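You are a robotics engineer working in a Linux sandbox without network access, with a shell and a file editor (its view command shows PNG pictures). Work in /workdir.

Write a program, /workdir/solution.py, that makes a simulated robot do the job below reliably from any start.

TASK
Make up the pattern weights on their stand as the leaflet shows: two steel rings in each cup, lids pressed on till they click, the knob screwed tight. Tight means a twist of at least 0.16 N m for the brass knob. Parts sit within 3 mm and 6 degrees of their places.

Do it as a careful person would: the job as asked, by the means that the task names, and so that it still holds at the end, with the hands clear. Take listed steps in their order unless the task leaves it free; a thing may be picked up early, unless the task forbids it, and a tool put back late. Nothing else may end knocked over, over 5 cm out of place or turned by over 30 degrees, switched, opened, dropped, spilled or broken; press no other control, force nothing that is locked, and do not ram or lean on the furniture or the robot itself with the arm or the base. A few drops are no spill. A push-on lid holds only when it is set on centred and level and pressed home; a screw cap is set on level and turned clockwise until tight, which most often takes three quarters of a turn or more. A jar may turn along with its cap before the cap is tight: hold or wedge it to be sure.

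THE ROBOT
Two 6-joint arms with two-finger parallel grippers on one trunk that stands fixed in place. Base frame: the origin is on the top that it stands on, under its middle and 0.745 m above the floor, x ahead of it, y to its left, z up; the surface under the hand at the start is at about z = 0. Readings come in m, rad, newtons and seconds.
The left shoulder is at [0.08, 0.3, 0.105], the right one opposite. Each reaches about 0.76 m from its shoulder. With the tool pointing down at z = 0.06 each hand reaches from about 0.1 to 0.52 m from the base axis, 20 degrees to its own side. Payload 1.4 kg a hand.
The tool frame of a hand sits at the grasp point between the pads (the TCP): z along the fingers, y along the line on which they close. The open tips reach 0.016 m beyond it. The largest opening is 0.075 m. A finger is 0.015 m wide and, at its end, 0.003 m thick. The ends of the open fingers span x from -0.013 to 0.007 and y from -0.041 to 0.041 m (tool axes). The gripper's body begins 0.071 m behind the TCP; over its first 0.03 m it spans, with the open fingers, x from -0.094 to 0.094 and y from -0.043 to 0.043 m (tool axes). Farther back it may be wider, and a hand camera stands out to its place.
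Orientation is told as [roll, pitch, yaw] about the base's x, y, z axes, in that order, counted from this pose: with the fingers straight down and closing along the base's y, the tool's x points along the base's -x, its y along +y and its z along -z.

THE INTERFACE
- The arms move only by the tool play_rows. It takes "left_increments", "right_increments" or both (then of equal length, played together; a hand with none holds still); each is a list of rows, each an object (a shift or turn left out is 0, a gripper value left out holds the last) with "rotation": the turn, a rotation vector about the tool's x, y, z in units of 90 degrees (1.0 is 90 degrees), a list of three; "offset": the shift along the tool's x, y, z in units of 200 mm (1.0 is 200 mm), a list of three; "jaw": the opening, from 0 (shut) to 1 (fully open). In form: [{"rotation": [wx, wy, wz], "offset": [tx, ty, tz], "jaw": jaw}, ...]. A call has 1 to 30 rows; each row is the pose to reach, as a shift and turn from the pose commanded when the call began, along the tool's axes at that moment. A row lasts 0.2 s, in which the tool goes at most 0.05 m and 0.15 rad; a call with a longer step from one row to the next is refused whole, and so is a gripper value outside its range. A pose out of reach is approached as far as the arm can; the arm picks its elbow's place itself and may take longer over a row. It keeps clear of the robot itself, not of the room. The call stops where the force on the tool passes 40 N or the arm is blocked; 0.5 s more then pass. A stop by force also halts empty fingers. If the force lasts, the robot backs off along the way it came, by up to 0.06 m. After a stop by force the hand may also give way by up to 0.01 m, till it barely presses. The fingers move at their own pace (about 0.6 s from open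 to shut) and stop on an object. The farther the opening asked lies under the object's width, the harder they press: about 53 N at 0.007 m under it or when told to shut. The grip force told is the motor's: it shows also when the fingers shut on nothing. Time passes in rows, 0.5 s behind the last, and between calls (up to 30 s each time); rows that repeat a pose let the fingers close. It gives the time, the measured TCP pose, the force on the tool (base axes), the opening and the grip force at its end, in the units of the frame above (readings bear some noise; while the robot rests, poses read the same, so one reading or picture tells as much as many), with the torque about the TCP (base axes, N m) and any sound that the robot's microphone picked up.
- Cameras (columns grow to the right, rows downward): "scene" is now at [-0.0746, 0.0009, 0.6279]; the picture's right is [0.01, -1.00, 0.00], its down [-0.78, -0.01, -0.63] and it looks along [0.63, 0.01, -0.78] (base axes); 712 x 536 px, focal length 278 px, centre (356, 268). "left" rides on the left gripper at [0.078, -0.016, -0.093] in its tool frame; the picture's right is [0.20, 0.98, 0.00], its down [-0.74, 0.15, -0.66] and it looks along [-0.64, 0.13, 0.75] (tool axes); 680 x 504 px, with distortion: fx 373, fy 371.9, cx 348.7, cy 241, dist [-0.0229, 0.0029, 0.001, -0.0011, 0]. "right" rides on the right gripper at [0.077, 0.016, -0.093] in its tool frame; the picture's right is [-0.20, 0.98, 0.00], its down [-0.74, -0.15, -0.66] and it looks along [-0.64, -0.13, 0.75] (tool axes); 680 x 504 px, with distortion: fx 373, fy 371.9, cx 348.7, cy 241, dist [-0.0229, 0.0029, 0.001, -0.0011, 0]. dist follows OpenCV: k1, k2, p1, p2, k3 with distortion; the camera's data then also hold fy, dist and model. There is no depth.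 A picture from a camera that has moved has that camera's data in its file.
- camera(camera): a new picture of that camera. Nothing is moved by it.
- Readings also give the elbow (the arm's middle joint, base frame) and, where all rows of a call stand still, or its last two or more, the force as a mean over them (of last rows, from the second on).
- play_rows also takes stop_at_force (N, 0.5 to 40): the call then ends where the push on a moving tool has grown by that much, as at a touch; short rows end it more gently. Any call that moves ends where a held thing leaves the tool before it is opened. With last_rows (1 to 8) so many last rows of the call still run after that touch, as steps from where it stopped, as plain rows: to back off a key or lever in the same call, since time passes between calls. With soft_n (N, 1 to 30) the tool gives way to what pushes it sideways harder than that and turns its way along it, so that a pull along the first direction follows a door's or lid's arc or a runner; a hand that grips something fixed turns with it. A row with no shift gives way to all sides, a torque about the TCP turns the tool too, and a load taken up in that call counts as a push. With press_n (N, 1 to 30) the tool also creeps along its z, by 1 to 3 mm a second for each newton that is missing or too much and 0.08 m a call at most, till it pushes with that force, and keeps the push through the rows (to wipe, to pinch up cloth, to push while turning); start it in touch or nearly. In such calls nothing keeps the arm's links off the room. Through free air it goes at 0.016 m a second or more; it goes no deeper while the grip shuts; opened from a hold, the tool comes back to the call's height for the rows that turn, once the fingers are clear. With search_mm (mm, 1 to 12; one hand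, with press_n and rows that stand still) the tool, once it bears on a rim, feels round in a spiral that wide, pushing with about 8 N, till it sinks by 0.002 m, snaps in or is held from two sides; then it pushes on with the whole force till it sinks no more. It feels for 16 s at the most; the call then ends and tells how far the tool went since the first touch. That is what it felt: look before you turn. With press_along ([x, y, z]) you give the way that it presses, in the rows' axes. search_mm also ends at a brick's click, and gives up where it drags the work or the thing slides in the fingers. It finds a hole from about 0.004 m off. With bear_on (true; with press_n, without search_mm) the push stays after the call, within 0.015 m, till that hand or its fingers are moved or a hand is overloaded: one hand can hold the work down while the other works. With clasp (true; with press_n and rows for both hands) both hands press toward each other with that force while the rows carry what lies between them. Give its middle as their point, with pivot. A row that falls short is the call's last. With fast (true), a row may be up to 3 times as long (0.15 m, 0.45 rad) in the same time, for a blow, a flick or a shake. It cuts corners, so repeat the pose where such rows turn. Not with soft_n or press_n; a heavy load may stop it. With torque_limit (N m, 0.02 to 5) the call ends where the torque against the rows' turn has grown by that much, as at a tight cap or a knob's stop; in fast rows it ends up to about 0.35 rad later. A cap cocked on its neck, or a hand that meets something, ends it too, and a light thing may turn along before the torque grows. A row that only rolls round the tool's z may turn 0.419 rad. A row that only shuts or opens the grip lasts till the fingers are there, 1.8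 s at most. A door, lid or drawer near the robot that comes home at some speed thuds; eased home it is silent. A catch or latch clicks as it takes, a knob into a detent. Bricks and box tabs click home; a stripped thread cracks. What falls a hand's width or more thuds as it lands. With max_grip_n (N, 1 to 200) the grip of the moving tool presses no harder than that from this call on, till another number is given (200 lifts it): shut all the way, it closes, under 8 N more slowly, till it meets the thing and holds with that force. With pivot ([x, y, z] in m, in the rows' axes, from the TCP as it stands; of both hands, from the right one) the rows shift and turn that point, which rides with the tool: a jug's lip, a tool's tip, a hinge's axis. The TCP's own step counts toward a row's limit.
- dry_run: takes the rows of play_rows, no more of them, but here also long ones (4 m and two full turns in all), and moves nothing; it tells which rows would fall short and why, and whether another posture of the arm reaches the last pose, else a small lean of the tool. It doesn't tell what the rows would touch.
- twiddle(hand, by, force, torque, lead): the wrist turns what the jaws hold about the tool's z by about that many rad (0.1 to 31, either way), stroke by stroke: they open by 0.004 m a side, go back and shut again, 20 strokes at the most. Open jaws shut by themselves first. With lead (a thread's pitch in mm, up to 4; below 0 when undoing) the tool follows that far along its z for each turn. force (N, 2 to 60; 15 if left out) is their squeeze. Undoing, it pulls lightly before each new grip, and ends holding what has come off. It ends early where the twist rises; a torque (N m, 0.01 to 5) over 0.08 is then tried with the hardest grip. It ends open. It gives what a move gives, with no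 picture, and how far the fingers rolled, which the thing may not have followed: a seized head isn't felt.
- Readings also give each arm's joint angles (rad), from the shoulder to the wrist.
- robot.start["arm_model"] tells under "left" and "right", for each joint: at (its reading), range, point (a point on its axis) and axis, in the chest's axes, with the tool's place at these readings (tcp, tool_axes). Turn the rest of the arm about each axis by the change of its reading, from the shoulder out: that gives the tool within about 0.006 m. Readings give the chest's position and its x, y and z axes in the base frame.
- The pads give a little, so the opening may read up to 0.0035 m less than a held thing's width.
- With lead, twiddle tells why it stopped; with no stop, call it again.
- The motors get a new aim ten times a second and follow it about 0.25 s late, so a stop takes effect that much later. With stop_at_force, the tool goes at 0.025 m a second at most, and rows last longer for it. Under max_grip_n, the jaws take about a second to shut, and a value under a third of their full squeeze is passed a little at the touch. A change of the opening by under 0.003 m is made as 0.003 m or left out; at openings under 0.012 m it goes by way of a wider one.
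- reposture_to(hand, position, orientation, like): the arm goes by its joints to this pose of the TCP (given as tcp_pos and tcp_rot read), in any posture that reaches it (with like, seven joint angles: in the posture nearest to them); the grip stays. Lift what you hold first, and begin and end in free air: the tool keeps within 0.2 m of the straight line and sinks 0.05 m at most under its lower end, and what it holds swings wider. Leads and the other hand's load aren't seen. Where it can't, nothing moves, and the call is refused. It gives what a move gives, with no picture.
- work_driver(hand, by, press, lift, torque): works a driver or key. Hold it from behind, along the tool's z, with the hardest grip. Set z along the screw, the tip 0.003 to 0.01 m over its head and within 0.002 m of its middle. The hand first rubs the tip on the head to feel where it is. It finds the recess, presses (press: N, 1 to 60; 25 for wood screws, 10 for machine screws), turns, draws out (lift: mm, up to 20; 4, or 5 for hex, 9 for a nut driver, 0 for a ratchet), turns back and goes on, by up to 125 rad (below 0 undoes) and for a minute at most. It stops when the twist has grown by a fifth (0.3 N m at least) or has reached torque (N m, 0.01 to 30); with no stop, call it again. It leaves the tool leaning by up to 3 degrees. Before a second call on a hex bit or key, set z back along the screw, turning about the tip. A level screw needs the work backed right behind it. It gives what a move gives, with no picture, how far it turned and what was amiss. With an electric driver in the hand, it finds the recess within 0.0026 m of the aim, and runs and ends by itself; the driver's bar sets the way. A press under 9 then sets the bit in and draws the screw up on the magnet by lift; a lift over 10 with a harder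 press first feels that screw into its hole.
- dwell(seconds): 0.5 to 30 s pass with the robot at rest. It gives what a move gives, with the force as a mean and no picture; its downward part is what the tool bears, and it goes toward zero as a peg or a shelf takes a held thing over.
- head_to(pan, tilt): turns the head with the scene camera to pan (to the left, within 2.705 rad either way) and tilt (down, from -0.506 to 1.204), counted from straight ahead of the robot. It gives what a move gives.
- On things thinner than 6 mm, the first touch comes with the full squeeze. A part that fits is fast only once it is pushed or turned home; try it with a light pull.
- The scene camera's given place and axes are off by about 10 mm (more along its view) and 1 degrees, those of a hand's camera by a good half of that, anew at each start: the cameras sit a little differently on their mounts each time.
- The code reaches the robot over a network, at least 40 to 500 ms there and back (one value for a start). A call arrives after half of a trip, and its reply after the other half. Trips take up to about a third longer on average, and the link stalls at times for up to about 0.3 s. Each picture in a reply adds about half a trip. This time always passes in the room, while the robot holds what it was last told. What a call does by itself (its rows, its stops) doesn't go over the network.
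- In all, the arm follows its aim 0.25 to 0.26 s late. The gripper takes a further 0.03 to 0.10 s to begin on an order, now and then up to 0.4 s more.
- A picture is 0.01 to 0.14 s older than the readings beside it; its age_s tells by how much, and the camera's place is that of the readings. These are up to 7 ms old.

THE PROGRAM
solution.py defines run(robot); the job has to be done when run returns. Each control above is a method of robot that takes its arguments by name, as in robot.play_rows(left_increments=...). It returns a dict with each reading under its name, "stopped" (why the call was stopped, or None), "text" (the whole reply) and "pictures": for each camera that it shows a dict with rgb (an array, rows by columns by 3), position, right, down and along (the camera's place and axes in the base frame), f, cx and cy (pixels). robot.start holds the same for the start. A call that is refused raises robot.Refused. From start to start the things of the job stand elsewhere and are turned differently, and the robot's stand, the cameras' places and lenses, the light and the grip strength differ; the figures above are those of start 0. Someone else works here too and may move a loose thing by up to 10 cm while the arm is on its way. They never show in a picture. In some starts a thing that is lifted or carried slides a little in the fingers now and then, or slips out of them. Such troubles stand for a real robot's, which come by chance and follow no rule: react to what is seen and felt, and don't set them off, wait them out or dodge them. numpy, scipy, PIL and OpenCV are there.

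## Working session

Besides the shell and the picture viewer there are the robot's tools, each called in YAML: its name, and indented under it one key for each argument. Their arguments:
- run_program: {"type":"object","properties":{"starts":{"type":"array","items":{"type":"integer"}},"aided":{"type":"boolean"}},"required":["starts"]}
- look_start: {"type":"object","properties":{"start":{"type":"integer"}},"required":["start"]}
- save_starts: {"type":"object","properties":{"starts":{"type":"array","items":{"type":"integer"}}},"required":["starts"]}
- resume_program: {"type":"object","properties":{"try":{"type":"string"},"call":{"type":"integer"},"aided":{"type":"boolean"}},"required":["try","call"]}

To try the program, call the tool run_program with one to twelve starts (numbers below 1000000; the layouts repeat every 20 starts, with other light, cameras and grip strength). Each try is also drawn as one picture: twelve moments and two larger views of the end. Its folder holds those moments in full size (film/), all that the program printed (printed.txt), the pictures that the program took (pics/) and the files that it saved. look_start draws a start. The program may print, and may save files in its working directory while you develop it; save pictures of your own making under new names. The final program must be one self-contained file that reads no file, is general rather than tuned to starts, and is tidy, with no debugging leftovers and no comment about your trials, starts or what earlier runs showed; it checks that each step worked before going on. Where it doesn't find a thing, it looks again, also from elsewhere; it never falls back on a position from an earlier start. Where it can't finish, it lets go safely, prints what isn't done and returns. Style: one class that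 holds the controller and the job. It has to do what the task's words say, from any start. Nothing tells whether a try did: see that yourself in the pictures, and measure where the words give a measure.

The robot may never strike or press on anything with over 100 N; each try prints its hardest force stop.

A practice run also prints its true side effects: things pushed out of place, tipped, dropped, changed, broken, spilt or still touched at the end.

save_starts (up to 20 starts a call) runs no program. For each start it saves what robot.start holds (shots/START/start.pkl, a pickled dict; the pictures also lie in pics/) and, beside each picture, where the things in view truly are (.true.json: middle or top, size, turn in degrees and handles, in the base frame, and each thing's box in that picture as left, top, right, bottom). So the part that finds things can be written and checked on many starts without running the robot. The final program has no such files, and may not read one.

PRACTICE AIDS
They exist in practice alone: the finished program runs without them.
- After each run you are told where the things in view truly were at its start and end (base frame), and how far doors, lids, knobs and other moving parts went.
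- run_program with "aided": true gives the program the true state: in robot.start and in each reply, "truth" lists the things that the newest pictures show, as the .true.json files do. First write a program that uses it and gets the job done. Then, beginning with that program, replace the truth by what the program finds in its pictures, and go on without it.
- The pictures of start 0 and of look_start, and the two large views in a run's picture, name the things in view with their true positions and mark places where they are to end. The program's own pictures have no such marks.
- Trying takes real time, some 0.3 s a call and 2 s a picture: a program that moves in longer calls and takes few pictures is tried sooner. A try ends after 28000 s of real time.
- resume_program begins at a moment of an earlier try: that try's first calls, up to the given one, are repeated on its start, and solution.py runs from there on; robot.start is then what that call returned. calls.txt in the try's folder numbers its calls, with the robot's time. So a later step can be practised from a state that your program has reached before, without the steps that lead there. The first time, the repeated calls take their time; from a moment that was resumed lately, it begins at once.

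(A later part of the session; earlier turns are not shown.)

```bash
cd /workdir && cat src/b.py
```

```text
# ---------------------------------------------------------------- the controller and the job

class PatternWeights:
    """Controls both arms and makes up the weights."""

    def __init__(self, robot):
        self.robot = robot
        self.reply = robot.start
        self.arms = {side: self.make_arm(side) for side in ('left', 'right')}
        self.greens = {}
        self.things = []
        self.sightings = []
        self.stand = None
        self.stack_top = BASE_TOP
        self.heard = ''

    def make_arm(self, side):
        model, mirror = self.reply['arm_model'][side], 1 if side == 'right' else -1
        chest = axes_pose(self.reply['chest position'], self.reply['chest axes'])
        axes = np.array(model['axis'])[JOINTS] @ chest[:3, :3].T
        arm = SimpleNamespace(
            side=side, mirror=mirror, errors=USUAL_ERRORS.copy(), mount_prior=None,
            held=None, jaw=FULL_OPENING,
            zero=np.array(model['at'])[JOINTS], limits=np.array(model['range'])[JOINTS],
            points=apply(chest, np.array(model['point'])[JOINTS]),
            axes=axes / np.linalg.norm(axes, axis=1, keepdims=True),
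            tool=chest @ axes_pose(model['tcp'], model['tool_axes']),
            mount=axes_pose([0.0773, 0.016 * mirror, -0.0933],
                            [(-0.2027 * mirror, 0.9792, 0), (-0.7385, -0.1529 * mirror, -0.6567),
                             (-0.6431, -0.133 * mirror, 0.7541)]))
        arm.told_mount = np.linalg.inv(self.read_pose(arm)) @ make_view(self.reply['pictures'][side]).camera
        self.rest_aim(arm)
        return arm

    # ------------------------------------------------------------ readings and motion

    def listen(self, reply):
        self.heard += ' '.join(line for line in reply['text'].splitlines() if line.startswith('heard'))
        return reply

    def read_pose(self, arm):
        roll, pitch, yaw = self.reply[f'{arm.side}_tcp_rot']
        return hand_pose(self.reply[f'{arm.side}_tcp_pos'], -pitch, yaw, roll)

    def joints(self, arm, read_pose=None):
        """The joint readings, made finer by the tool pose that was read with them."""
        target = self.read_pose(arm) if read_pose is None else read_pose
        joints = np.array(self.reply[f'{arm.side}_joint angles'])[JOINTS]
        return joints + joint_step(arm, joints, target)[0]

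    def tool(self, arm):
        return tool_pose(arm, self.joints(arm) - arm.errors[PLAY] * arm.trailing)

    def other(self, arm):
        return self.arms['left' if arm.side == 'right' else 'right']

    def opening(self, arm):
        return self.reply[f'{arm.side}_opening']

    def rest_aim(self, arm):
        """After a stop the robot counts its next rows from where the arm has got to."""
        arm.aim = self.joints(arm)
        arm.command = chain(arm, arm.aim)[0]
        arm.trailing = np.zeros(6)

    def play(self, arm, path, lead=True, **options):
        """Sends one row for each set of joint angles; tells whether all of them were played."""
        for first in range(0, len(path), 30):
            rows, start = [], arm.command
            for joints in path[first:first + 30]:
                arm.trailing = np.clip(arm.trailing + (joints - arm.aim) / 0.006, -1, 1) * lead
                arm.aim = joints
                arm.command = chain(arm, joints + (TRAIL + arm.errors[PLAY]) * arm.trailing)[0]
                step = np.linalg.inv(start) @ arm.command
                rows.append({'offset': (step[:3, 3] / 0.2).tolist(), 'jaw': arm.jaw / FULL_OPENING,
                             'rotation': (turn_between(np.eye(4), step) / (np.pi / 2)).tolist()})
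            self.reply = self.listen(self.robot.play_rows(**{f'{arm.side}_increments': rows}, **options))
            if self.reply['stopped'] or 'as far as the arm can' in self.reply['text']:
                self.rest_aim(arm)
                return False
        return True

    @staticmethod
    def swing_path(arm, start, end, pace=0.03):
        """Joint angles, one set a row, that ease from start to end."""
        tools = [chain(arm, joints)[0] for joints in np.linspace(start, end, 9)]
        need = max(max(np.linalg.norm(b[:3, 3] - a[:3, 3]), 0.3 * np.linalg.norm(turn_between(a, b)))
                   for a, b in zip(tools, tools[1:]))
        count = int(np.ceil(8 * need / pace)) + 1
        strides = np.r_[0.5, np.ones(count - 1), 0.5]
        return [start + (end - start) * share for share in np.cumsum(strides) / strides.sum()] + [end]

    def line(self, arm, target, pace=0.015, **options):
        """Moves the tool straight to the target; tells whether it got there unstopped."""
        start = tool_pose(arm, arm.aim)
        step = np.r_[target[:3, 3] - start[:3, 3], turn_between(start, target)]
        count = int(max(np.linalg.norm(step[:3]), 0.15 * np.linalg.norm(step[3:])) / pace) + 1
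        path = [arm.aim]
        for share in np.arange(1, count + 1) / count:
            path.append(solve_joints(arm, twist(step * share, start[:3, 3]) @ start, path[-1], 0.0))
            if path[-1] is None:
                return False
        return self.play(arm, path[1:] + path[-1:], **options)

    def shift(self, arm, offset, **options):
        return self.line(arm, pose(offset) @ tool_pose(arm, arm.aim), **options)

    def settle(self, arm, target, within=0.0012):
        """Brings the tool to a nearby target, with a dying shake that frees the joints of friction."""
        for _ in range(3):
            goal = solve_joints(arm, target, arm.aim, 0.0)
            if goal is None:
                return False
            sway = tip_slopes(arm, goal) * [[1], [1], [2]]
            stroke = min(TRAIL * list(product((1, -1), repeat=6)), key=lambda way: np.linalg.norm(sway @ way))
            shake = [goal + stroke * size * (-1) ** (row // 2) for row, size in enumerate(np.linspace(2.0, 0.5, 18))]
            if not self.play(arm, self.swing_path(arm, arm.aim, goal)[:-2] + shake + [goal], lead=False):
                return False
            arm.command = chain(arm, (goal + self.joints(arm)) / 2)[0]
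            if np.linalg.norm(self.tool(arm)[:3, 3] - target[:3, 3]) < within:
                break
        return True

    def set_jaw(self, arm, opening, **options):
        arm.jaw = float(np.clip(opening, 0, FULL_OPENING))
        self.play(arm, [arm.aim] * 3, **options)

    def obstacles(self, skip=None):
        """Upright cylinders (x, y, radius, top) around what stands on the table."""
        found = [(0, 0, 9, 0.013)]
        found += [(*thing.place[:2, 3], thing.kind.radius, thing.place[2, 3] + thing.kind.height)
                  for thing in self.things if thing is not skip]
        if self.stand:
            centre = self.stand.place[:2, 3]
            found += [(*centre, 0.008, ROD_TOP), (*centre, 0.033, self.stack_top)]
            found += [(*apply(self.stand.place, [x, y, 0])[:2], 0.047, BASE_TOP)
                      for x in (-0.063, 0, 0.063) for y in (-0.032, 0.032)]
        return np.array(found)

    @staticmethod
    def clearance(tool, balls, obstacles):
        centres = apply(tool, balls[:, :3])[:, None]
        beside = np.maximum(flat_distance(centres[..., :2], obstacles[:, :2]) - obstacles[:, 2], 0)
        above = np.maximum(centres[..., 2] - obstacles[:, 3], 0)
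        return (np.hypot(beside, above) - balls[:, 3:]).min()

    @staticmethod
    def clears_arm(arm, joints):
        """The camera, on its stalk, has to stay off the arm's own base."""
        return flat_distance((chain(arm, joints)[0] @ arm.mount)[:3, 3], arm.points[0]) > 0.13

    def reachable(self, arm, target):
        joints = solve_joints(arm, target)
        return joints if joints is not None and self.clears_arm(arm, joints) else None

    def swing(self, arm, goal):
        """Swings the arm to these joint angles, by way of a raised posture where needed."""
        obstacles = self.obstacles()
        start = arm.aim
        up, down = np.r_[start[0], RAISED], np.r_[goal[0], RAISED]
        paths, scores = [], []
        for stops in ([goal], [up, goal], [down, goal], [up, down, goal]):
            path = sum((self.swing_path(arm, a, b) for a, b in zip([start] + stops, stops)), [])
            gaps = [self.clearance(tool_pose(arm, joints), HAND_BALLS, obstacles) for joints in [start] + path]
            paths.append(path)
            scores.append(min(min(gaps) - min(0.025, gaps[0] - 0.002, gaps[-1] - 0.002), 0)
                          - 0.01 * (not all(self.clears_arm(arm, joints) for joints in path)))
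            if scores[-1] == 0:
                break
        if not self.play(arm, paths[int(np.argmax(scores))]):
            return False
        if np.linalg.norm(tip_slopes(arm, goal) @ (self.joints(arm) - goal)) > 0.003:
            arm.command = chain(arm, self.joints(arm) + (TRAIL + arm.errors[PLAY]) * arm.trailing)[0]
            return self.play(arm, self.swing_path(arm, goal, goal))
        return True

    def travel(self, arm, target):
        goal = solve_joints(arm, target, margin=0.02)
        return goal is not None and self.swing(arm, goal)

    def park(self, arm, outward=0.4):
        goal = np.r_[-outward * arm.mirror, RAISED]
        if np.abs(goal - arm.aim).max() > 0.05:
            self.swing(arm, goal)

    def vantage(self, arm, point, pitch, swivel=0.0, distance=0.24, lift=0.0, wary=False):
        """Joint angles, as near to the wish as can be, from which the camera sees a point.

        The point shows beyond the fingertips, or with lift so many radians nearer to them.
        A wary hand stays above the rod or well away from it, as the stand may have been moved.
        """
        obstacles = self.obstacles()
        changes = [(lean, turn, farther) for lean in np.arange(-0.75, 0.5, 0.15)
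                   for turn in np.arange(-1.6, 1.7, 0.2) for farther in (-0.05, 0, 0.05)]
        for lean, turn, farther in sorted(changes, key=lambda c: 2 * abs(c[0]) + abs(c[1]) + 6 * abs(c[2])):
            heading, slant = bearing(arm, point) + swivel + turn, pitch + lean + 0.4 + lift
            eye = point + (distance + farther) * (np.cos(slant) * UP - np.sin(slant) * toward(heading))
            target = hand_pose((0, 0, 0), pitch + lean, heading)
            target[:3, 3] = eye - apply(target, arm.mount[:3, 3])
            if wary and target[2, 3] < ROD_TOP + 0.025 and flat_distance(target[:3, 3], point) < 0.155:
                continue
            if flat_distance(eye, arm.points[0]) > 0.12 and self.clearance(target, HAND_BALLS, obstacles) > 0.03:
                joints = self.reachable(arm, target)
                if joints is not None:
                    return joints
        return None

    # ------------------------------------------------------------ seeing

    def scene_view(self):
        view = make_view(self.listen(self.robot.camera(camera='scene'))['pictures']['scene'])
        self.greens.setdefault('scene', table_green(view))
        return view

    def hand_view(self, arm):
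        view = make_view(self.listen(self.robot.camera(camera=arm.side))['pictures'][arm.side])
        view.joints = self.joints(arm, view.camera @ np.linalg.inv(arm.told_mount))
        view.trailing = arm.trailing
        view.tool = tool_pose(arm, view.joints - arm.errors[PLAY] * arm.trailing)
        if arm.mount_prior is None:
            self.find_mount(arm, view)
        view.camera = camera_pose(arm, view.joints, view.trailing)[0]
        view = without(view, cover(view, self.finger_solids(arm, view.tool), 4))
        view.hidden[415:] = True
        if arm.side not in self.greens:
            self.greens[arm.side] = table_green(view)
        return view

    def finger_solids(self, arm, tool, sides=(1, -1)):
        half = [0, self.opening(arm) / 2, 0]
        return [apply(tool, (solid + half) * [1, side, 1]) for solid in FINGER_SOLIDS for side in sides]

    def find_mount(self, arm, view):
        """Finds how the camera sits on the hand from where it sees the fingers."""
        view.camera = arm.mount
        fingers, eye = finger_shape(self.opening(arm), arm.mirror), arm.mount[:3, 3]
        right, down, along = arm.mount[:3, :3].T
        starts = search(view, fingers, [pose(along * depth) for depth in np.linspace(-0.012, 0.012, 7)],
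                        shift_grid((right, 0.016, 0.0007), (down, 0.016, 0.0007)))
        fit = best_fit(view, fingers, np.eye(4), starts[:3], ERROR_SPREAD[SEAT], (8, 5, 3, 2, 2), eye)
        correction = np.linalg.inv(fit.place)
        arm.errors[SEAT] = np.r_[apply(correction, eye) - eye, turn_between(np.eye(4), correction)]
        arm.mount_prior = arm.errors[SEAT].copy(), fit.certainty
        return fit

    @staticmethod
    def fit_part(view, kind, point, doubt=1.0, reach=0.012):
        """Fits a part that stands near the point; doubt widens the spread of height and tilt."""
        ray = point - view.camera[:3, 3]
        step = 2.2 * np.linalg.norm(ray) / view.focal[0]
        shifts = shift_grid(((1, 0, 0), reach, step), ((0, 1, 0), reach, step))
        yaws = np.arange(8) * SIXTH / 8 if kind.hexagonal else [0.0]
        starts = search(view, kind.shape, [upright([*point[:2], TRAY_FLOOR], yaw) for yaw in yaws], shifts)
        if starts:
            deeper = [pose(ray / ray[2] * 0.001 * doubt * k) @ starts[0] for k in (-3, -1.5, 0, 1.5, 3)]
            starts = search(view, kind.shape, deeper, shifts[np.abs(shifts).max(1) < 0.004])[:3]
        spread = [0.01, 0.01, 0.002 * doubt, 0.008 * doubt, 0.008 * doubt, 0.1]
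        return best_fit(view, kind.shape, None, starts, spread)

    def parts_in(self, view, green, doubt=1.0):
        """The parts that a view shows clearly, each with its name and fit."""
        fits = [(name, self.fit_part(view, kind, point, doubt))
                for hue, point, _ in colour_spots(view, green) for name, kind in KINDS.items()
                if kind.hue == hue and np.linalg.norm(point - view.camera[:3, 3]) < 0.4]
        taken, found = [], []
        for name, fit in sorted(fits, key=lambda entry: -support(entry[1])):
            kind = KINDS[name]
            if (fit.quality < 0.7 or not shows_rims(view, kind.shape, fit.place)
                    or any(flat_distance(fit.place[:3, 3], point) < 0.03 for point in taken)):
                continue
            taken.append(fit.place[:3, 3])
            if seen_share(view, kind.shape, fit.place) > 0.5 and green_around(view, green, kind, fit.place) > 0.3:
                found.append((name, fit))
        return found

    def note_part(self, name, place):
        """Enters a part in the map, or gives the entry that it already has."""
        for thing in self.things:
            if thing.name == name and flat_distance(thing.place[:3, 3], place[:3, 3]) < 0.03:
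                return thing
        thing = SimpleNamespace(name=name, kind=KINDS[name], place=upright([*place[:2, 3], TRAY_FLOOR], yaw_of(place)))
        self.things.append(thing)
        return thing

    def fit_stand(self, view, reach, doubt=1.0, place=None):
        """Fits the stand within reach of a place, by default where it was last known to be."""
        model, place = stand_shape(self.stack_top), self.stand.place if place is None else place
        if self.stack_top > BASE_TOP:
            stack = apply(place, lathe([(31, BASE_TOP / MM), (31, self.stack_top / MM)]))
            view = without(view, cover(view, [stack]) & ~cover(view, [apply(place, rod) for rod in model.solids[1:]], 6))
        step = max(0.001, reach / 24)
        places = [pose(rise * doubt * UP) @ place @ upright((0, 0, 0), yaw)
                  for rise in (-0.002, 0, 0.002) for yaw in np.array([-1, 0, 1]) * reach]
        starts = search(view, model, places, shift_grid(((1, 0, 0), reach, step), ((0, 1, 0), reach, step)))
        spread = [reach, reach, 0.002 * doubt, 0.006 * doubt, 0.006 * doubt, 2 * reach]
        return best_fit(view, model, place, starts[:3], spread, (6, 4, 3, 2, 2))

    def spot_stand(self):
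        """Finds the stand roughly, with the scene camera and the arms out of its way."""
        for arm in self.arms.values():
            self.park(arm, 0.9)
        view = self.scene_view()
        score, place = stand_spot(view, self.greens['scene'])
        if score < 0.4:
            raise RuntimeError('the stand is not to be seen')
        self.stand = SimpleNamespace(kind=None, place=place)
        return view

    def view_stand(self, arm, pitch, swivel, doubt):
        """A view of the whole stand and its fit; a stand that was moved is sought anew."""
        for _ in range(3):
            goal = self.vantage(arm, self.stand.place[:3, 3] + 0.04 * UP, pitch, swivel, 0.33, 0.2, wary=True)
            if goal is not None and self.swing(arm, goal):
                view = self.hand_view(arm)
                fit = self.fit_stand(view, 0.05, doubt)
                if fit.quality > 0.68:
                    return view, fit
            self.spot_stand()
            swivel += 0.15
        raise RuntimeError('the stand could not be measured')

    # ------------------------------------------------------------ calibration

    def sight(self, arm, view, fits):
        """Takes a view, with the things that were fitted in it, into the calibration."""
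        self.sightings.append(SimpleNamespace(arm=arm, view=view, pairs=self.paired(fits), jitter=np.zeros(6)))
        view.slopes = None
        self.adjust()

    def paired(self, fits):
        """The matches of the good fits, each turned into the frame that its thing has in the map."""
        pairs = []
        for thing, fit in fits:
            if fit.quality > 0.68 and fit.count > 25:
                turned = yaw_of(fit.place) - yaw_of(thing.place)
                if thing.kind is None or thing.kind.hexagonal:
                    turned -= wrap(turned, SIXTH)
                fit.matches[0].points = apply(upright((0, 0, 0), turned), fit.matches[0].points)
                pairs.append((thing, fit.matches[0]))
        return pairs

    def review_sightings(self):
        """Fits everything anew in each view, now that the cameras' places are nearly known."""
        spread = [0.003, 0.003, 0.002, 0.005, 0.005, 0.02]
        for sighting in self.sightings:
            view = sighting.view
            models = [(thing, stand_shape(BASE_TOP)) for thing, _ in sighting.pairs if thing.kind is None]
            models += [(thing, thing.kind.shape) for thing in self.things]
            sighting.pairs = self.paired([
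                (thing, refine([view], model, thing.place, spread, (3, 2, 2))) for thing, model in models
                if seen_share(view, model, thing.place) > 0.5
                and np.linalg.norm(thing.place[:3, 3] - view.camera[:3, 3]) < 0.42])
        self.adjust()
        confirmed = [thing for sighting in self.sightings for thing, _ in sighting.pairs]
        self.things = [thing for thing in self.things if any(thing is other for other in confirmed)]

    def adjust(self):
        """Fits the arms' errors and the things' places to all sightings, and drops false ones."""
        while True:
            for _ in range(4):
                misfits = self.adjust_once()
            worst = max(misfits, key=lambda misfit: misfit[0], default=(0.0,))
            if worst[0] < 2.0:
                return
            worst[1].pairs = [pair for pair in worst[1].pairs if pair is not worst[2]]

    def adjust_once(self):
        arms = list(self.arms.values())
        things = list({id(thing): thing for s in self.sightings for thing, _ in s.pairs}.values())
        sizes = [len(USUAL_ERRORS)] * len(arms) + [3] * len(things) + [6] * len(self.sightings)
        owners = arms + things + self.sightings
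        columns = {id(owner): slice(end - size, end) for owner, size, end in zip(owners, sizes, np.cumsum(sizes))}
        normal, pull, misfits = np.eye(sum(sizes)), np.zeros(sum(sizes)), []
        for arm in arms:
            certainty, expected = np.diag(ERROR_SPREAD ** -2), USUAL_ERRORS.copy()
            at_rest = np.c_[(twist_basis(-arm.tool[:3, 3]) @ chain(arm, arm.zero)[1])[:3], np.eye(3, 15)]
            certainty += at_rest.T @ at_rest / 0.008 ** 2
            if arm.mount_prior:
                expected[SEAT], certainty[SEAT, SEAT] = arm.mount_prior
            normal[columns[id(arm)], columns[id(arm)]] = certainty
            pull[columns[id(arm)]] = certainty @ (expected - arm.errors)
        for sighting in self.sightings:
            own = columns[id(sighting)]
            normal[own, own], pull[own] = np.diag(VIEW_SPREAD ** -2), -sighting.jitter / VIEW_SPREAD ** 2
            camera, by_errors = camera_pose(sighting.arm, sighting.view.joints, sighting.view.trailing)
            sighting.view.camera = twist(sighting.jitter, camera[:3, 3]) @ camera
            for pair in sighting.pairs:
                thing, match = pair
                errors, slopes = edge_errors(match, thing.place)
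                basis = np.zeros((6, len(pull)))
                basis[:, columns[id(sighting.arm)]] = -by_errors
                basis[:, own] = -twist_basis(camera[:3, 3])
                basis[:, columns[id(thing)]] = twist_basis(thing.place[:3, 3])[:, [0, 1, 5]]
                if thing.kind and not thing.kind.hexagonal:
                    basis[:, columns[id(thing)].stop - 1] = 0
                weighted = slopes.T * match.weights / 4
                normal += basis.T @ (weighted @ slopes) @ basis
                pull += basis.T @ (weighted @ errors)
                misfits.append((np.sqrt(np.average(errors ** 2, weights=match.weights)), sighting, pair))
        step = np.linalg.solve(normal, pull)
        for arm in arms:
            arm.errors += step[columns[id(arm)]]
        for sighting in self.sightings:
            sighting.jitter += step[columns[id(sighting)]]
        for thing in things:
            x, y, yaw = step[columns[id(thing)]]
            thing.place = upright(thing.place[:3, 3] + [x, y, 0], yaw_of(thing.place) + yaw)
        return misfits

    def calibrate(self):
        """Learns the errors of each arm from views of its tray and of the stand, and maps the parts."""
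        for arm in self.arms.values():
            self.play(arm, self.swing_path(arm, arm.aim, np.r_[arm.aim[0], RAISED]))
        spots = colour_spots(self.spot_stand(), self.greens['scene'])
        spots = np.array([point for _, point, score in spots if score > 0.55])
        for arm in self.arms.values():
            middle = np.median(spots[(self.stand.place[1, 3] - spots[:, 1]) * arm.mirror > 0.08], 0)
            for pitch, swivel, distance, doubt in ((0.0, 0.0, 0.25, 5), (0.3, 0.5, 0.23, 5),
                                                   (0.3, -0.5, 0.23, 3), (0.65, 0.0, 0.19, 2)):
                goal = self.vantage(arm, middle, pitch, swivel, distance, 0.08)
                if goal is not None and self.swing(arm, goal):
                    view = self.hand_view(arm)
                    self.sight(arm, view, [(self.note_part(name, fit.place), fit)
                                           for name, fit in self.parts_in(view, self.greens[arm.side], doubt)])
            for index, (pitch, swivel) in enumerate(((0.35, 0.0), (0.5, 0.6), (0.5, -0.6))):
                view, fit = self.view_stand(arm, pitch, swivel, 2)
                if flat_distance(fit.place[:3, 3], self.stand.place[:3, 3]) > (0.01 if index else 0.025):
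                    self.stand = SimpleNamespace(kind=None, place=upright([*fit.place[:2, 3], 0], yaw_of(fit.place)))
                self.sight(arm, view, [(self.stand, fit)])
            self.park(arm)
        self.review_sightings()
```

```bash
cd /workdir && cat src/c.py src/dev.py src/exp.py
```

```text
    # ------------------------------------------------------------ taking a part

    @staticmethod
    def tip_pose(point, pitch, heading):
        """The tool pose that has the tips of the pads at the point."""
        tool = hand_pose((0, 0, 0), pitch, heading)
        tool[:3, 3] = point - apply(tool, FINGERTIP)
        return tool

    def grip_pose(self, kind, place, pitch, heading):
        return self.tip_pose(place[:3, 3] + kind.pinch * UP, pitch, heading)

    @staticmethod
    def lowest_tip(pitch):
        """How low the fingertips get on the rod before its top meets the gripper."""
        return ROD_TOP + 0.003 - (FINGERTIP[2] + ROOT_PLATE) / np.cos(pitch)

    def on_rod(self, height):
        return self.stand.place[:3, 3] + height * UP

    def rod_headings(self, arm, hexagonal):
        """Headings of the hand at the rod, the best first; a hexagon has to lie as the stand does."""
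        straight = bearing(arm, self.stand.place[:3, 3])
        if not hexagonal:
            return straight + np.array([0, 0.25, -0.25, 0.5, -0.5])
        turn = wrap(yaw_of(self.stand.place) + np.pi / 2 - straight, SIXTH)
        return straight + np.array([turn, turn - np.sign(turn) * SIXTH])

    def rod_heading(self, arm, kind, pitch):
        """The best heading with which a part, held at this pitch, goes over the rod and down it."""
        for heading in self.rod_headings(arm, kind.hexagonal):
            tips = [self.stand.place[:3, 3] + (height + kind.pinch) * UP
                    for height in (ROD_TOP + HOVER + 0.012, self.stack_top)]
            if all(self.reachable(arm, self.tip_pose(tip, pitch, heading)) is not None for tip in tips):
                return heading
        return None

    def rod_pitches(self, arm, kind):
        """Pitches that suit the rod, first those that bring the part nearest to its place."""
        def drop(pitch):
            return max(self.lowest_tip(pitch) - kind.pinch - self.stack_top, 0), abs(pitch - 0.69)
        return [pitch for pitch in sorted((0.62, 0.7, 0.76, 0.85), key=drop)
                if self.rod_heading(arm, kind, pitch) is not None]

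    def plan_grip(self, arm, thing, pitches):
        """Pitch and heading for a grip that keeps fingers and camera off the other things."""
        kind, straight = thing.kind, bearing(arm, thing.place[:3, 3])
        if kind.hexagonal:
            turns = wrap(yaw_of(thing.place) + np.pi / 2 - straight, SIXTH) + SIXTH * np.arange(-2, 3)
        else:
            turns = np.arange(-1.6, 1.7, 0.16)
        obstacles, plans = self.obstacles(skip=thing), []
        half = [0, kind.width / 2 + GAP, 0, 0]
        fingers = np.vstack([(FINGER_BALLS + half) * [1, side, 1, 1] for side in (1, -1)])
        for rank, pitch in enumerate(pitches):
            for turn in turns:
                tool = self.grip_pose(kind, thing.place, pitch, straight + turn)
                gap = min(self.clearance(tool, fingers, obstacles[1:]), self.clearance(tool, BODY_BALLS, obstacles))
                if gap > 0.002:
                    plans.append((0.3 * rank + abs(turn) + 150 * max(0.007 - gap, 0), pitch, straight + turn, tool))
        for _, pitch, heading, tool in sorted(plans, key=lambda plan: plan[0]):
            if all(self.reachable(arm, pose(rise * UP) @ tool) is not None for rise in (0, 0.06)):
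                return pitch, heading
        return None

    def take(self, arm, thing, pitch, heading):
        """Looks at a part from just above, grips it and lifts it; tells whether it is held."""
        kind = thing.kind
        rise = pose((kind.height - kind.pinch + 0.022) * UP)
        arm.jaw = min(kind.width + 2 * GAP, FULL_OPENING)
        above = rise @ self.grip_pose(kind, thing.place, pitch, heading)
        if not self.travel(arm, pose(0.025 * UP) @ above) or not self.line(arm, above):
            return False
        view = self.hand_view(arm)
        fit = self.fit_part(view, kind, thing.place[:3, 3])
        self.debug('hover', view, thing, fit)
        if fit.quality < 0.6:
            return False
        thing.place = upright(blend((thing.place[:3, 3], MAP_CERTAINTY), sighted(view, fit.place[:3, 3])),
                              yaw_of(fit.place))
        if kind.hexagonal:
            heading += wrap(yaw_of(thing.place) + np.pi / 2 - heading, SIXTH)
        grip = self.grip_pose(kind, thing.place, pitch, heading)
        self.settle(arm, pose((kind.height - kind.pinch + 0.01) * UP) @ grip)
        if not self.line(arm, grip, stop_at_force=10):
            return False
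        self.debug('grip', arm, thing, grip)
        self.set_jaw(arm, 0.0, max_grip_n=45)
        in_hand = np.linalg.inv(self.tool(arm)) @ upright(thing.place[:3, 3], heading + np.pi / 2)
        in_hand[1, 3] = 0.0
        arm.held = SimpleNamespace(name=thing.name, kind=kind, in_hand=in_hand, pitch=pitch, bias=np.zeros(3))
        self.things = [other for other in self.things if other is not thing]
        self.shift(arm, 0.06 * UP)
        return self.holds(arm)

    def holds(self, arm):
        return abs(self.opening(arm) - arm.held.kind.width) < 0.005

    # ------------------------------------------------------------ threading

    def see_held(self, arm):
        """A view by the hand's own camera, which tells how the part sits in the fingers now."""
        view, held = self.hand_view(arm), arm.held
        guess, tip = view.tool @ held.in_hand, apply(view.tool, FINGERTIP)
        across, forward, up = guess[:3, :3].T
        tipped = [twist(np.r_[0, 0, 0, across * angle], tip) @ guess for angle in np.linspace(-0.4, 0.4, 11)]
        shifts = shift_grid((up, 0.007, 0.0005), (across, 0.001, 0.0005))
        starts = [start for depth in np.linspace(-0.006, 0.006, 5)
                  for start in search(view, held.kind.shape, pose(depth * forward) @ tipped, shifts)[:2]]
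        fit = best_fit(view, held.kind.shape, guess, starts, [0.001, 0.003, 0.005, 0.2, 0.01, 0.01], (3, 2, 2))
        if fit.quality > 0.6:
            place = fit.place.copy()
            place[:3, 3] = blend((guess[:3, 3], MAP_CERTAINTY / 2), sighted(view, place[:3, 3]))
            held.in_hand = np.linalg.inv(view.tool) @ place
        return view, fit

    def see_held_from_side(self, arm, watcher):
        """A view of the held part by the other hand's camera."""
        view, tool, model = self.hand_view(watcher), self.tool(arm), arm.held.kind.shape
        near_side = np.sign(apply(np.linalg.inv(tool), view.camera[:3, 3])[1])
        view = without(view, cover(view, self.finger_solids(arm, tool, [near_side]), 3))
        guess = tool @ arm.held.in_hand
        shifts = shift_grid(*((axis, 0.006, 0.0005) for axis in view.camera[:3, :2].T))
        return view, best_fit(view, model, guess, search(view, model, [guess], shifts),
                              [0.003] * 3 + [0.01] * 3, (3, 2, 2))

    def watch(self, arm):
        """Puts the idle hand's camera where it sees the rod from the side."""
        goal = self.vantage(arm, self.stand.place[:3, 3] + 0.155 * UP, 0.6, 0.0, 0.28, 0.15, wary=True)
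        arm.jaw = FULL_OPENING
        return goal is not None and (np.abs(goal - arm.aim).max() < 0.01 or self.swing(arm, goal))

    def measure_miss(self, arm, watcher):
        """How far the held part is from the rod's top, by two cameras that look across each other."""
        misses = []
        for view, part in (self.see_held(arm), self.see_held_from_side(arm, watcher)):
            stand = self.fit_stand(without(view, cover(view, [apply(part.place, arm.held.kind.shape.solids[0])])), 0.006)
            self.debug('miss', view, part, stand)
            if part.quality > 0.6 and stand.quality > 0.6:
                point, certainty = sighted(view, part.place[:3, 3])
                misses.append((point - apply(stand.place, ROD_TOP * UP), certainty))
            elif not misses:
                return None
        expected = apply(self.tool(arm), arm.held.in_hand[:3, 3]) - self.on_rod(ROD_TOP) - arm.held.bias
        return blend((expected, MAP_CERTAINTY / 4), *misses)

    def over_rod(self, arm, heading, height):
        """The tool pose that has the held part level on the rod's axis, so high over its top."""
        part = upright(self.on_rod(ROD_TOP + height) + arm.held.bias, heading + np.pi / 2)
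        return part @ np.linalg.inv(arm.held.in_hand)

    def aim(self, arm, watcher, heading):
        """Centres the held part just over the rod."""
        for _ in range(4):
            miss = self.measure_miss(arm, watcher)
            if miss is None:
                return False
            part = self.tool(arm) @ arm.held.in_hand
            arm.held.bias = part[:3, 3] - miss - self.on_rod(ROD_TOP)
            self.debug('aim', arm, miss, part)
            if flat_distance(miss, 0) > 0.001 or tilt_of(part) > 0.04:
                self.settle(arm, self.over_rod(arm, heading, HOVER), 0.001)
            if flat_distance(miss, 0) < 0.004 and tilt_of(part) < 0.12:
                return True
        return False

    def lower(self, arm, heading, height):
        """Lowers the held part along the rod; tells whether it got there freely."""
        target = self.over_rod(arm, heading, height)
        ok = self.line(arm, target, 0.008, stop_at_force=10)
        self.debug('lower', arm, ok, target)
        return ok and self.tool(arm)[2, 3] - target[2, 3] < 0.006

    def release_height(self, arm):
        """How far under the rod's top the held part is let go: at its place, or as near as the hand gets."""
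        in_hand, kind = arm.held.in_hand, arm.held.kind
        lowest = (in_hand[2, 3] + ROOT_PLATE) / in_hand[2, 2] + 0.004
        return max(lowest, self.stack_top - kind.sinks + 0.002 - ROD_TOP)

    def leave_rod(self, arm, heading):
        """Takes the open hand up from the stack and back off the rod."""
        self.shift(arm, 0.025 * UP)
        self.shift(arm, 0.02 * UP - 0.07 * toward(heading))

    def inspect(self, arm, kind, height):
        """Fits the topmost part of the stack, whose underside should be at this height."""
        goal = self.vantage(arm, self.on_rod(height + 0.015), 0.4, 0.0, 0.22, -0.08)
        arm.jaw = FULL_OPENING
        if goal is None or not self.swing(arm, goal):
            return NO_FIT
        view, model = self.hand_view(arm), kind.shape
        view = without(view, cover(view, [apply(self.stand.place, rod)
                                          for rod in stand_shape(height + kind.height).solids[1:]], 3))
        if model is RING:
            model = shape(rims=RING.creases + RING.rims)
            view = without(view, ~cover(view, [apply(self.stand.place, loop(23.5, self.stack_top / MM, 6))], 0))
        yaws = yaw_of(self.stand.place) + (np.arange(8) * SIXTH / 8 if kind.hexagonal else np.zeros(1))
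        starts = search(view, model, [upright(self.on_rod(height), yaw) for yaw in yaws],
                        shift_grid((UP, 0.008, 0.001), (view.camera[:3, 0], 0.003, 0.001)))
        fit = best_fit(view, model, None, starts[:3], [0.0007, 0.0007, 0.003, 0.02, 0.02, 0.1])
        self.debug('inspect', arm, view, fit, height)
        return fit

    # ------------------------------------------------------------ pressing a lid on

    @staticmethod
    def pushing(arm, joints, force):
        """The joints' aims that make the fingertips, where they rest, push straight down with this force."""
        return joints - force * tip_slopes(arm, joints)[2] / STIFFNESS

    def plan_press(self):
        """The arm, pitch and heading that can push hardest on the topmost lid."""
        plans = []
        for arm, pitch in product(self.arms.values(), (0.6, 0.75, 0.92)):
            for heading in self.rod_headings(arm, False):
                joints = self.reachable(arm, self.tip_pose(self.on_rod(self.stack_top), pitch, heading))
                entry = self.on_rod(self.stack_top + 0.03) - 0.07 * toward(heading)
                if (joints is None or self.lowest_tip(pitch) > self.stack_top - 0.004
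                        or self.reachable(arm, self.tip_pose(entry, pitch, heading)) is None):
                    continue
                aims = [self.pushing(arm, joints, force) for force in PUSHES]
                possible = sum(self.clears_arm(arm, aim) and aim[3] < arm.limits[3, 1] - 0.03 for aim in aims)
                plans.append((possible, -pitch, -len(plans), arm, heading))
        possible, pitch, _, arm, heading = max(plans)
        return arm, -pitch, heading, PUSHES[:max(possible, 1)]

    def press_lid(self):
        """Pushes on the lid, with a fingertip each side of the rod, ever harder until it clicks."""
        arm, pitch, heading, forces = self.plan_press()
        self.debug('press', arm, pitch, heading, forces)
        self.watch(self.other(arm))
        above = self.tip_pose(self.on_rod(self.stack_top + 0.012), pitch, heading)
        arm.jaw = 0.03
        if self.travel(arm, pose(0.018 * UP - 0.07 * toward(heading)) @ above) and self.line(arm, above):
            self.settle(arm, above)
            self.shift(arm, -0.015 * UP, pace=0.005)
            touch = self.joints(arm)
            for force in forces:
                ramp = np.linspace(0, force, int(force / 2) + 1)
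                pulse = [self.pushing(arm, touch, push) for push in np.r_[ramp[1:], ramp[::-1]]]
                if self.clicked() or not self.play(arm, pulse):
                    break
        self.leave_rod(arm, heading)
        return self.clicked()

    def clicked(self):
        return 'snap' in self.heard or 'click' in self.heard


import pickle, time, traceback, os, base64, copy
RESUME=None
np.set_printoptions(suppress=True, precision=1, linewidth=200)
NAMES={'cup':'weight cup','lid':'weight lid','ring':'steel ring','pincushion':'ring pincushion','knob':'brass knob'}
class Spy:
    def __init__(s,robot):
        s.robot=robot;s.start=robot.start;s.Refused=robot.Refused;s.n=0;s.log=[];s.truth=robot.start.get('truth',[]);s.f=open('log.txt','w');s.last=robot.start;s.truths=list(s.truth)
    def say(s,*a):
        print(f'[{s.n}]',*a,file=s.f,flush=True)
    def __getattr__(s,k):
        def call(**kw):
            r=getattr(s.robot,k)(**kw);s.n+=1
            if 'truth' in r and r.get('pictures'): s.truth=r['truth'];s.truths+=r['truth']
            if k=='camera': s.log.append((s.n,k,kw,r,s.last,copy.deepcopy({h:(a.trailing,a.held) for h,a in s.j.arms.items()})))
            elif k!='dry_run':
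                s.last=r
                ex=[l for l in r['text'].split('\n') if not l.startswith(('left','right','time','chest','head','stopped','stops so')) or 'reach' in l]
                if ex or r['stopped']: s.say('  !',k,{a:b for a,b in kw.items() if 'incre' not in a},r['stopped'],ex)
            return r
        return call
def overlay(view,fits,name,image=None):
    im=cv2.resize((view.image if image is None else image).astype(np.uint8)[:,:,::-1],None,fx=2,fy=2,interpolation=cv2.INTER_CUBIC)
    for fit in fits:
        for m in fit.matches:
            if m.view.camera is view.camera:
                for u,w in zip(project(view,apply(fit.place,m.points)),m.weights):
                    cv2.circle(im,tuple((u*2+.5).round().astype(int).tolist()),1,(0,255,0) if w>.3 else (0,0,255),-1)
    cv2.imwrite(name,im[::-1,::-1])
class Dev(PatternWeights):
    def say(s,*a): s.robot.say(*a)
    def find_mount(s,arm,view):
        f=super().find_mount(arm,view);s.say('mount',arm.side,'%.2f'%f.quality,arm.errors[9:]*1e3);return f
    def parts_in(s,view,green,doubt=1.0):
        r=super().parts_in(view,green,doubt);s.say(' parts',' '.join('%s:%.2f'%(n,f.quality) for n,f in r));return r
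    def fit_stand(s,view,*a,**k):
        f=super().fit_stand(view,*a,**k);s.say(' stand q %.2f n %d'%(f.quality,f.count),(f.place[:3,3]-s.stand.place[:3,3])*1e3);return f
    def sight(s,arm,view,fits):
        overlay(view,[f for t,f in fits],f'o{s.robot.n:03d}.jpg');super().sight(arm,view,fits)
        s.say('sight',arm.side,len(s.sightings[-1].pairs),'deg',np.degrees(arm.errors[:6]),'mm',arm.errors[6:9]*1e3,'jit',s.sightings[-1].jitter*1e3)
    def true_of(s,name,p,pool=None):
        c=[t for t in (s.robot.truths[::-1] if pool is None else pool) if t['name']==NAMES.get(name.split()[-1],name)]
        return min(c,key=lambda t:round(np.linalg.norm(np.array(t['centre'][:2])-p[:2])/.03)) if c else None
    def report(s):
        for t in s.things+[s.stand]:
            n=getattr(t,'name','weight stand');q=s.true_of(n,t.place[:3,3])
            s.say('  map',n,t.place[:2,3]*1e3,*((((t.place[:2,3]-q['centre'][:2])*1e3),'%.1f'%np.degrees(wrap(yaw_of(t.place)-np.radians(q['yaw']),SIXTH))) if q else ()))
    def checkpoint(s,label=''):
        pickle.dump({k:([] if k=='sightings' else v) for k,v in s.__dict__.items() if k not in('robot','reply')},open(f'ck_{s.robot.n}.pkl','wb'));s.say('checkpoint',label,s.reply['time'])
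    def tr(s,name,p=None):
        q=s.true_of(name,s.stand.place[:3,3] if p is None else p,s.robot.truth);return (np.array(q['centre'])*1e3,q['yaw'],q['tilt']) if q else None
    def stack(s):
        return [(t['name'].split()[-1],*(np.array(t['centre'])*1e3).round().astype(int).tolist(),t['yaw'],t['tilt']) for t in sorted(s.robot.truth,key=lambda t:t['centre'][2]*('stand' not in t['name'])) if flat_distance(t['centre'],s.stand.place[:3,3])<.02]
def run(robot):
    spy=Spy(robot);t0=time.time()
    if RESUME:
        j=Dev.__new__(Dev);j.__dict__.update(pickle.loads(base64.b64decode(RESUME[1])));j.robot=spy;j.reply=robot.start;spy.n=RESUME[0]
    else: j=Dev(spy)
    spy.j=j
    try: experiment(j)
    except Exception:
        spy.say(traceback.format_exc());print(traceback.format_exc()[-600:])
    spy.say('end',spy.last['time'],time.time()-t0)
    pickle.dump((robot.start,spy.log),open('log.pkl','wb'))
def _debug(s,what,*a):
    if what=='miss':
        view,part,stand=a;eye=s.arms['left' if flat_distance(view.camera[:3,3],s.tool(s.arms['left'])[:3,3])<.135 and np.abs(view.joints-s.joints(s.arms['left'])).max()<.05 else 'right'];overlay(view,[part,stand],f'o{s.robot.n:03d}{eye.side[0]}.jpg')
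        s.say('  view',eye.side,'q %.2f/%d %.2f/%d'%(part.quality,part.count,stand.quality,stand.count),'d',(part.place[:3,3]-apply(stand.place,ROD_TOP*UP))*1e3,'stand',(stand.place-s.stand.place)[:3,3]*1e3,'tilt %.1f'%np.degrees(tilt_of(part.place)))
    if what=='hover':
        view,thing,fit=a;overlay(view,[fit],f'o{s.robot.n:03d}.jpg');s.say('  hover',thing.name,'q %.2f'%fit.quality,(fit.place-thing.place)[:3,3]*1e3,'blend',(blend((thing.place[:3,3],MAP_CERTAINTY),sighted(view,fit.place[:3,3]))-thing.place[:3,3])*1e3)
    if what=='grip':
        arm,thing,T=a;h=yaw_of(T)+np.pi;s.say('  grip lag (fwd,left,up)',(s.tool(arm)-T)[:3,3]@upright(UP,h)[:3,:3]*1e3,'tip z %.1f'%(apply(s.tool(arm),FINGERTIP)[2]*1e3),s.reply[arm.side+'_force'])
    if what=='inspect':
        arm,view,fit,h=a;overlay(view,[fit],f'o{s.robot.n:03d}i.jpg');s.say('  inspect q %.2f/%d'%(fit.quality,fit.count),(fit.place[:3,3]-s.on_rod(h))*1e3,'yaw %.1f tilt %.1f'%(np.degrees(wrap(yaw_of(fit.place)-yaw_of(s.stand.place),SIXTH)),np.degrees(tilt_of(fit.place))),s.stack()[:1],s.stack()[-3:])
    if what=='press': s.say('  press',a[0].side,*a[1:])
    if what=='aim':
        arm,miss,part=a;s.say('  aim',miss*1e3,'bias',arm.held.bias*1e3,'in_hand',arm.held.in_hand[:3,3]*1e3,'true',s.stack()[:1],s.stack()[-1:])
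    if what=='lower':
        arm,ok,T=a;s.say('  lower',ok,'lag',(s.tool(arm)-T)[:3,3]*1e3,'tip z %.1f'%(apply(s.tool(arm),FINGERTIP)[2]*1e3),s.reply[arm.side+'_force'])
Dev.debug=_debug
Dev.heard=''
def _settle(s,arm,T,*a):
    n=s.robot.n;r=PatternWeights.settle(s,arm,T,*a);s.say('  settle',s.robot.n-n,(s.tool(arm)-T)[:3,3]*1e3);return r
Dev.settle=_settle
Dev.fit_stand=PatternWeights.fit_stand
def put(j,name):
    kind=KINDS[name];arm=j.arms[kind.side];other=[a for a in j.arms.values() if a is not arm][0]
    j.watch(other)
    pitches=j.rod_pitches(arm,kind)
    plans=[(j.plan_grip(arm,t,pitches),t) for t in j.things if t.name==name];plans=[p for p in plans if p[0]]
    plan,thing=min(plans,key=lambda p:(pitches.index(p[0][0]),p[1].place[0,3]));p0=thing.place[:3,3].copy()
    ok=j.take(arm,thing,*plan);j.say('take',name,ok,np.array(plan)*100,j.opening(arm),(thing.place[:3,3]-p0)*1e3,arm.held and arm.held.in_hand[:3,3]*1e3)
    assert ok
    heading=j.rod_heading(arm,kind,arm.held.pitch)
    j.travel(arm,j.over_rod(arm,heading,HOVER+.01))
    j.line(arm,j.over_rod(arm,heading,HOVER))
    assert j.aim(arm,other,heading)
    if name=='knob': return arm,other,heading
    for h in(-.008,-.03,j.release_height(arm)):
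        if h>=j.release_height(arm): assert j.lower(arm,heading,h)
    j.set_jaw(arm,kind.width+2*GAP);arm.held=None
    return arm,other,heading
def state(j,arm,tag):
    q=j.joints(arm);T,S=chain(arm,q);w=np.r_[j.reply[arm.side+'_force'],j.reply[arm.side+'_torque']];J=twist_basis(-T[:3,3])@S
    qc=q
    for _ in range(5): qc=qc+joint_step(arm,qc,arm.command)[0]
    j.say(tag,'tip',(apply(j.tool(arm),FINGERTIP)-j.on_rod(0))*1e3,'pitch %.3f'%np.arccos(-j.tool(arm)[2,2]),'F',w[:3],'T*100',w[3:]*100,'tau*100',J.T@w*100,'dq',(qc-q)*1e3)
def experiment(j):
    j.stack_top=.1215;rings=0
    for name in STEPS[9:]:
        kind=KINDS[name];j.heard=''
        arm,other,heading=put(j,name)
        if name=='knob': j.checkpoint('knob aimed');return
        j.leave_rod(arm,heading)
        if name=='ring': j.inspect(arm,kind,j.stack_top-.0225+.008*(rings%2));rings+=1
        else:
            j.inspect(arm,kind,j.stack_top-kind.sinks);j.stack_top+=kind.height-kind.sinks
        if 'lid' in name: assert j.press_lid()
        j.checkpoint(name)
```

```bash
cd /workdir && nproc && free -g | head -2 && ls runs && cat runs/022_start17/log.txt | cut -c1-260 && ls runs/022_start17 && cat tools/ov.py tools/off.py
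```

```text
2
               total        used        free      shared  buff/cache   available
Mem:               3           0           3           0           0           3
002_start1
003_start17
004_start17
005_start17
006_start1
006_start3
007_start17
008_start6
010_start17
011_start17
012_start17
013_start17
014_start17
015_start17
016_start17
017_start17
018_start17
019_start17
020_start17
021_start17
022_start17
[318]   hover ring q 0.79 [ 4.9  1.9 -1.7] blend [0.7 1.3 0.4]
[321]   settle 3 [-0.1  0.6  0.4]
[322]   grip lag (fwd,left,up) [-0.8  0.  -1.3] tip z 5.1 [-0.9, 0.4, -0.1]
[324] take ring True [70.  21.6] 0.0424 [0.7 1.3 0.4] [ 4.9  0.  16.2]
[328]   view right q 0.97/104 0.81/68 d [-0.3  1.5  0.3] stand [0.5 1.7 1.3] tilt 4.3
[328]   view left q 0.98/53 0.98/94 d [-0.4  1.3  1. ] stand [-1.8 -1.3 -0.1] tilt 4.6
[328]   aim [-0.5  0.8  0.8] bias [-1.1 -3.1  2.8] in_hand [ 5.4  0.8 17. ] true [('stand', 259, 35, 83, -78.0, 0)] [('ring', 258, 36, 170, -48.0, 6)]
[331]   settle 3 [ 0.3 -0.9 -0.4]
[332]   lower True lag [-0.8 -1.  -2.3] tip z 157.2 [0.3, 0.8, 0.2]
[333]   lower True lag [-0.1 -0.2 -1. ] tip z 136.5 [1.4, 2.9, -0.3]
[334]   lower True lag [-0.7 -0.2 -0.6] tip z 125.4 [0.0, 1.4, -1.0]
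[340]   inspect q 1.00/22 [ 0.5 -0.6 -3.4] yaw 0.3 tilt 0.5 [('stand', 259, 35, 83, -78.0, 0)] [('lid', 258, 34, 88, -136.0, 0), ('ring', 259, 34, 102, -48.0, 0), ('cup', 259, 34, 108, 161.0, 0)]
[340] checkpoint ring 1021.7
[344]   hover ring q 0.69 [ 4.6  2.8 -1.8] blend [0.5 1.4 0.4]
[346]   settle 2 [ 0.6  0.9 -0.2]
[347]   grip lag (fwd,left,up) [-1.3  0.5 -0.2] tip z 6.2 [-0.4, -0.5, 1.5]
[349] take ring False [70.  42.4] 0.0 [0.5 1.4 0.4] [ 4.5  0.  16.3]
[349] Traceback (most recent call last):
  File "solution.py", line 1272, in run
    try: experiment(j)
         ~~~~~~~~~~^^^
  File "solution.py", line 1324, in experiment
    arm,other,heading=put(j,name)
                      ~~~^^^^^^^^
  File "solution.py", line 1305, in put
    assert ok
           ^^
AssertionError

[349] end 1048.2 54.25872206687927
calls.txt
ck_340.pkl
film
film.png
log.pkl
log.txt
o318.jpg
o328l.jpg
o328r.jpg
o340i.jpg
o344.jpg
pics
printed.txt
solution.py
import sys,glob,cv2,numpy as np
d=glob.glob(f'/workdir/runs/{sys.argv[1]}*')[0];cols=int(sys.argv[2]);w=int(sys.argv[3]);ims=[]
for a in sys.argv[4:]:
    for f in sorted(glob.glob(f'{d}/{a}*.jpg')+glob.glob(f'{d}/{a}*.png')):
        im=cv2.imread(f)
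        if '/pics/' in f and 'scene' not in f: im=im[::-1,::-1]
        im=cv2.resize(im,(w,w*504//680),interpolation=cv2.INTER_AREA);cv2.putText(im,f.split('/')[-1][:-4],(5,15),0,.5,(0,255,255),1);ims.append(im)
while len(ims)%cols: ims.append(ims[0]*0)
cv2.imwrite('/workdir/my/t.png',np.vstack([np.hstack(ims[i:i+cols]) for i in range(0,len(ims),cols)]))
import sys,pickle,glob,os,time; sys.path.insert(0,'/workdir')
import importlib,solution
from solution import *
def load(run):
    d=glob.glob(f'/workdir/runs/{run}*')[0];st,log=pickle.load(open(d+'/log.pkl','rb'));return d,st,log
class Fake:
    def __init__(s,st): s.start=st;s.Refused=Exception;s.n=0;s.truths=list(st.get('truth',[]));s.truth=s.truths;s.quiet=False
    def say(s,*a):
        if not s.quiet: print(f'[{s.n}]',*a)
    def camera(s,camera): return s.entry[3]
    def at(s,j,e):
        s.entry=e;s.n=e[0];j.reply=e[4];s.truth=e[3].get('truth',[]);s.truths+=s.truth
        if len(e)>5:
            for k,(t,h) in e[5].items(): j.arms[k].trailing=t;j.arms[k].held=h
        return e[2]['camera']
def restore(run,ck,ckrun=None):
    d,st,log=load(run);f=Fake(st);j=Dev.__new__(Dev)
    j.__dict__.update(pickle.load(open(glob.glob(f'/workdir/runs/{ckrun or run}*')[0]+f'/ck_{ck}.pkl','rb')));j.robot=f;j.reply=st
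    return j,f,{e[0]:e for e in log}
```

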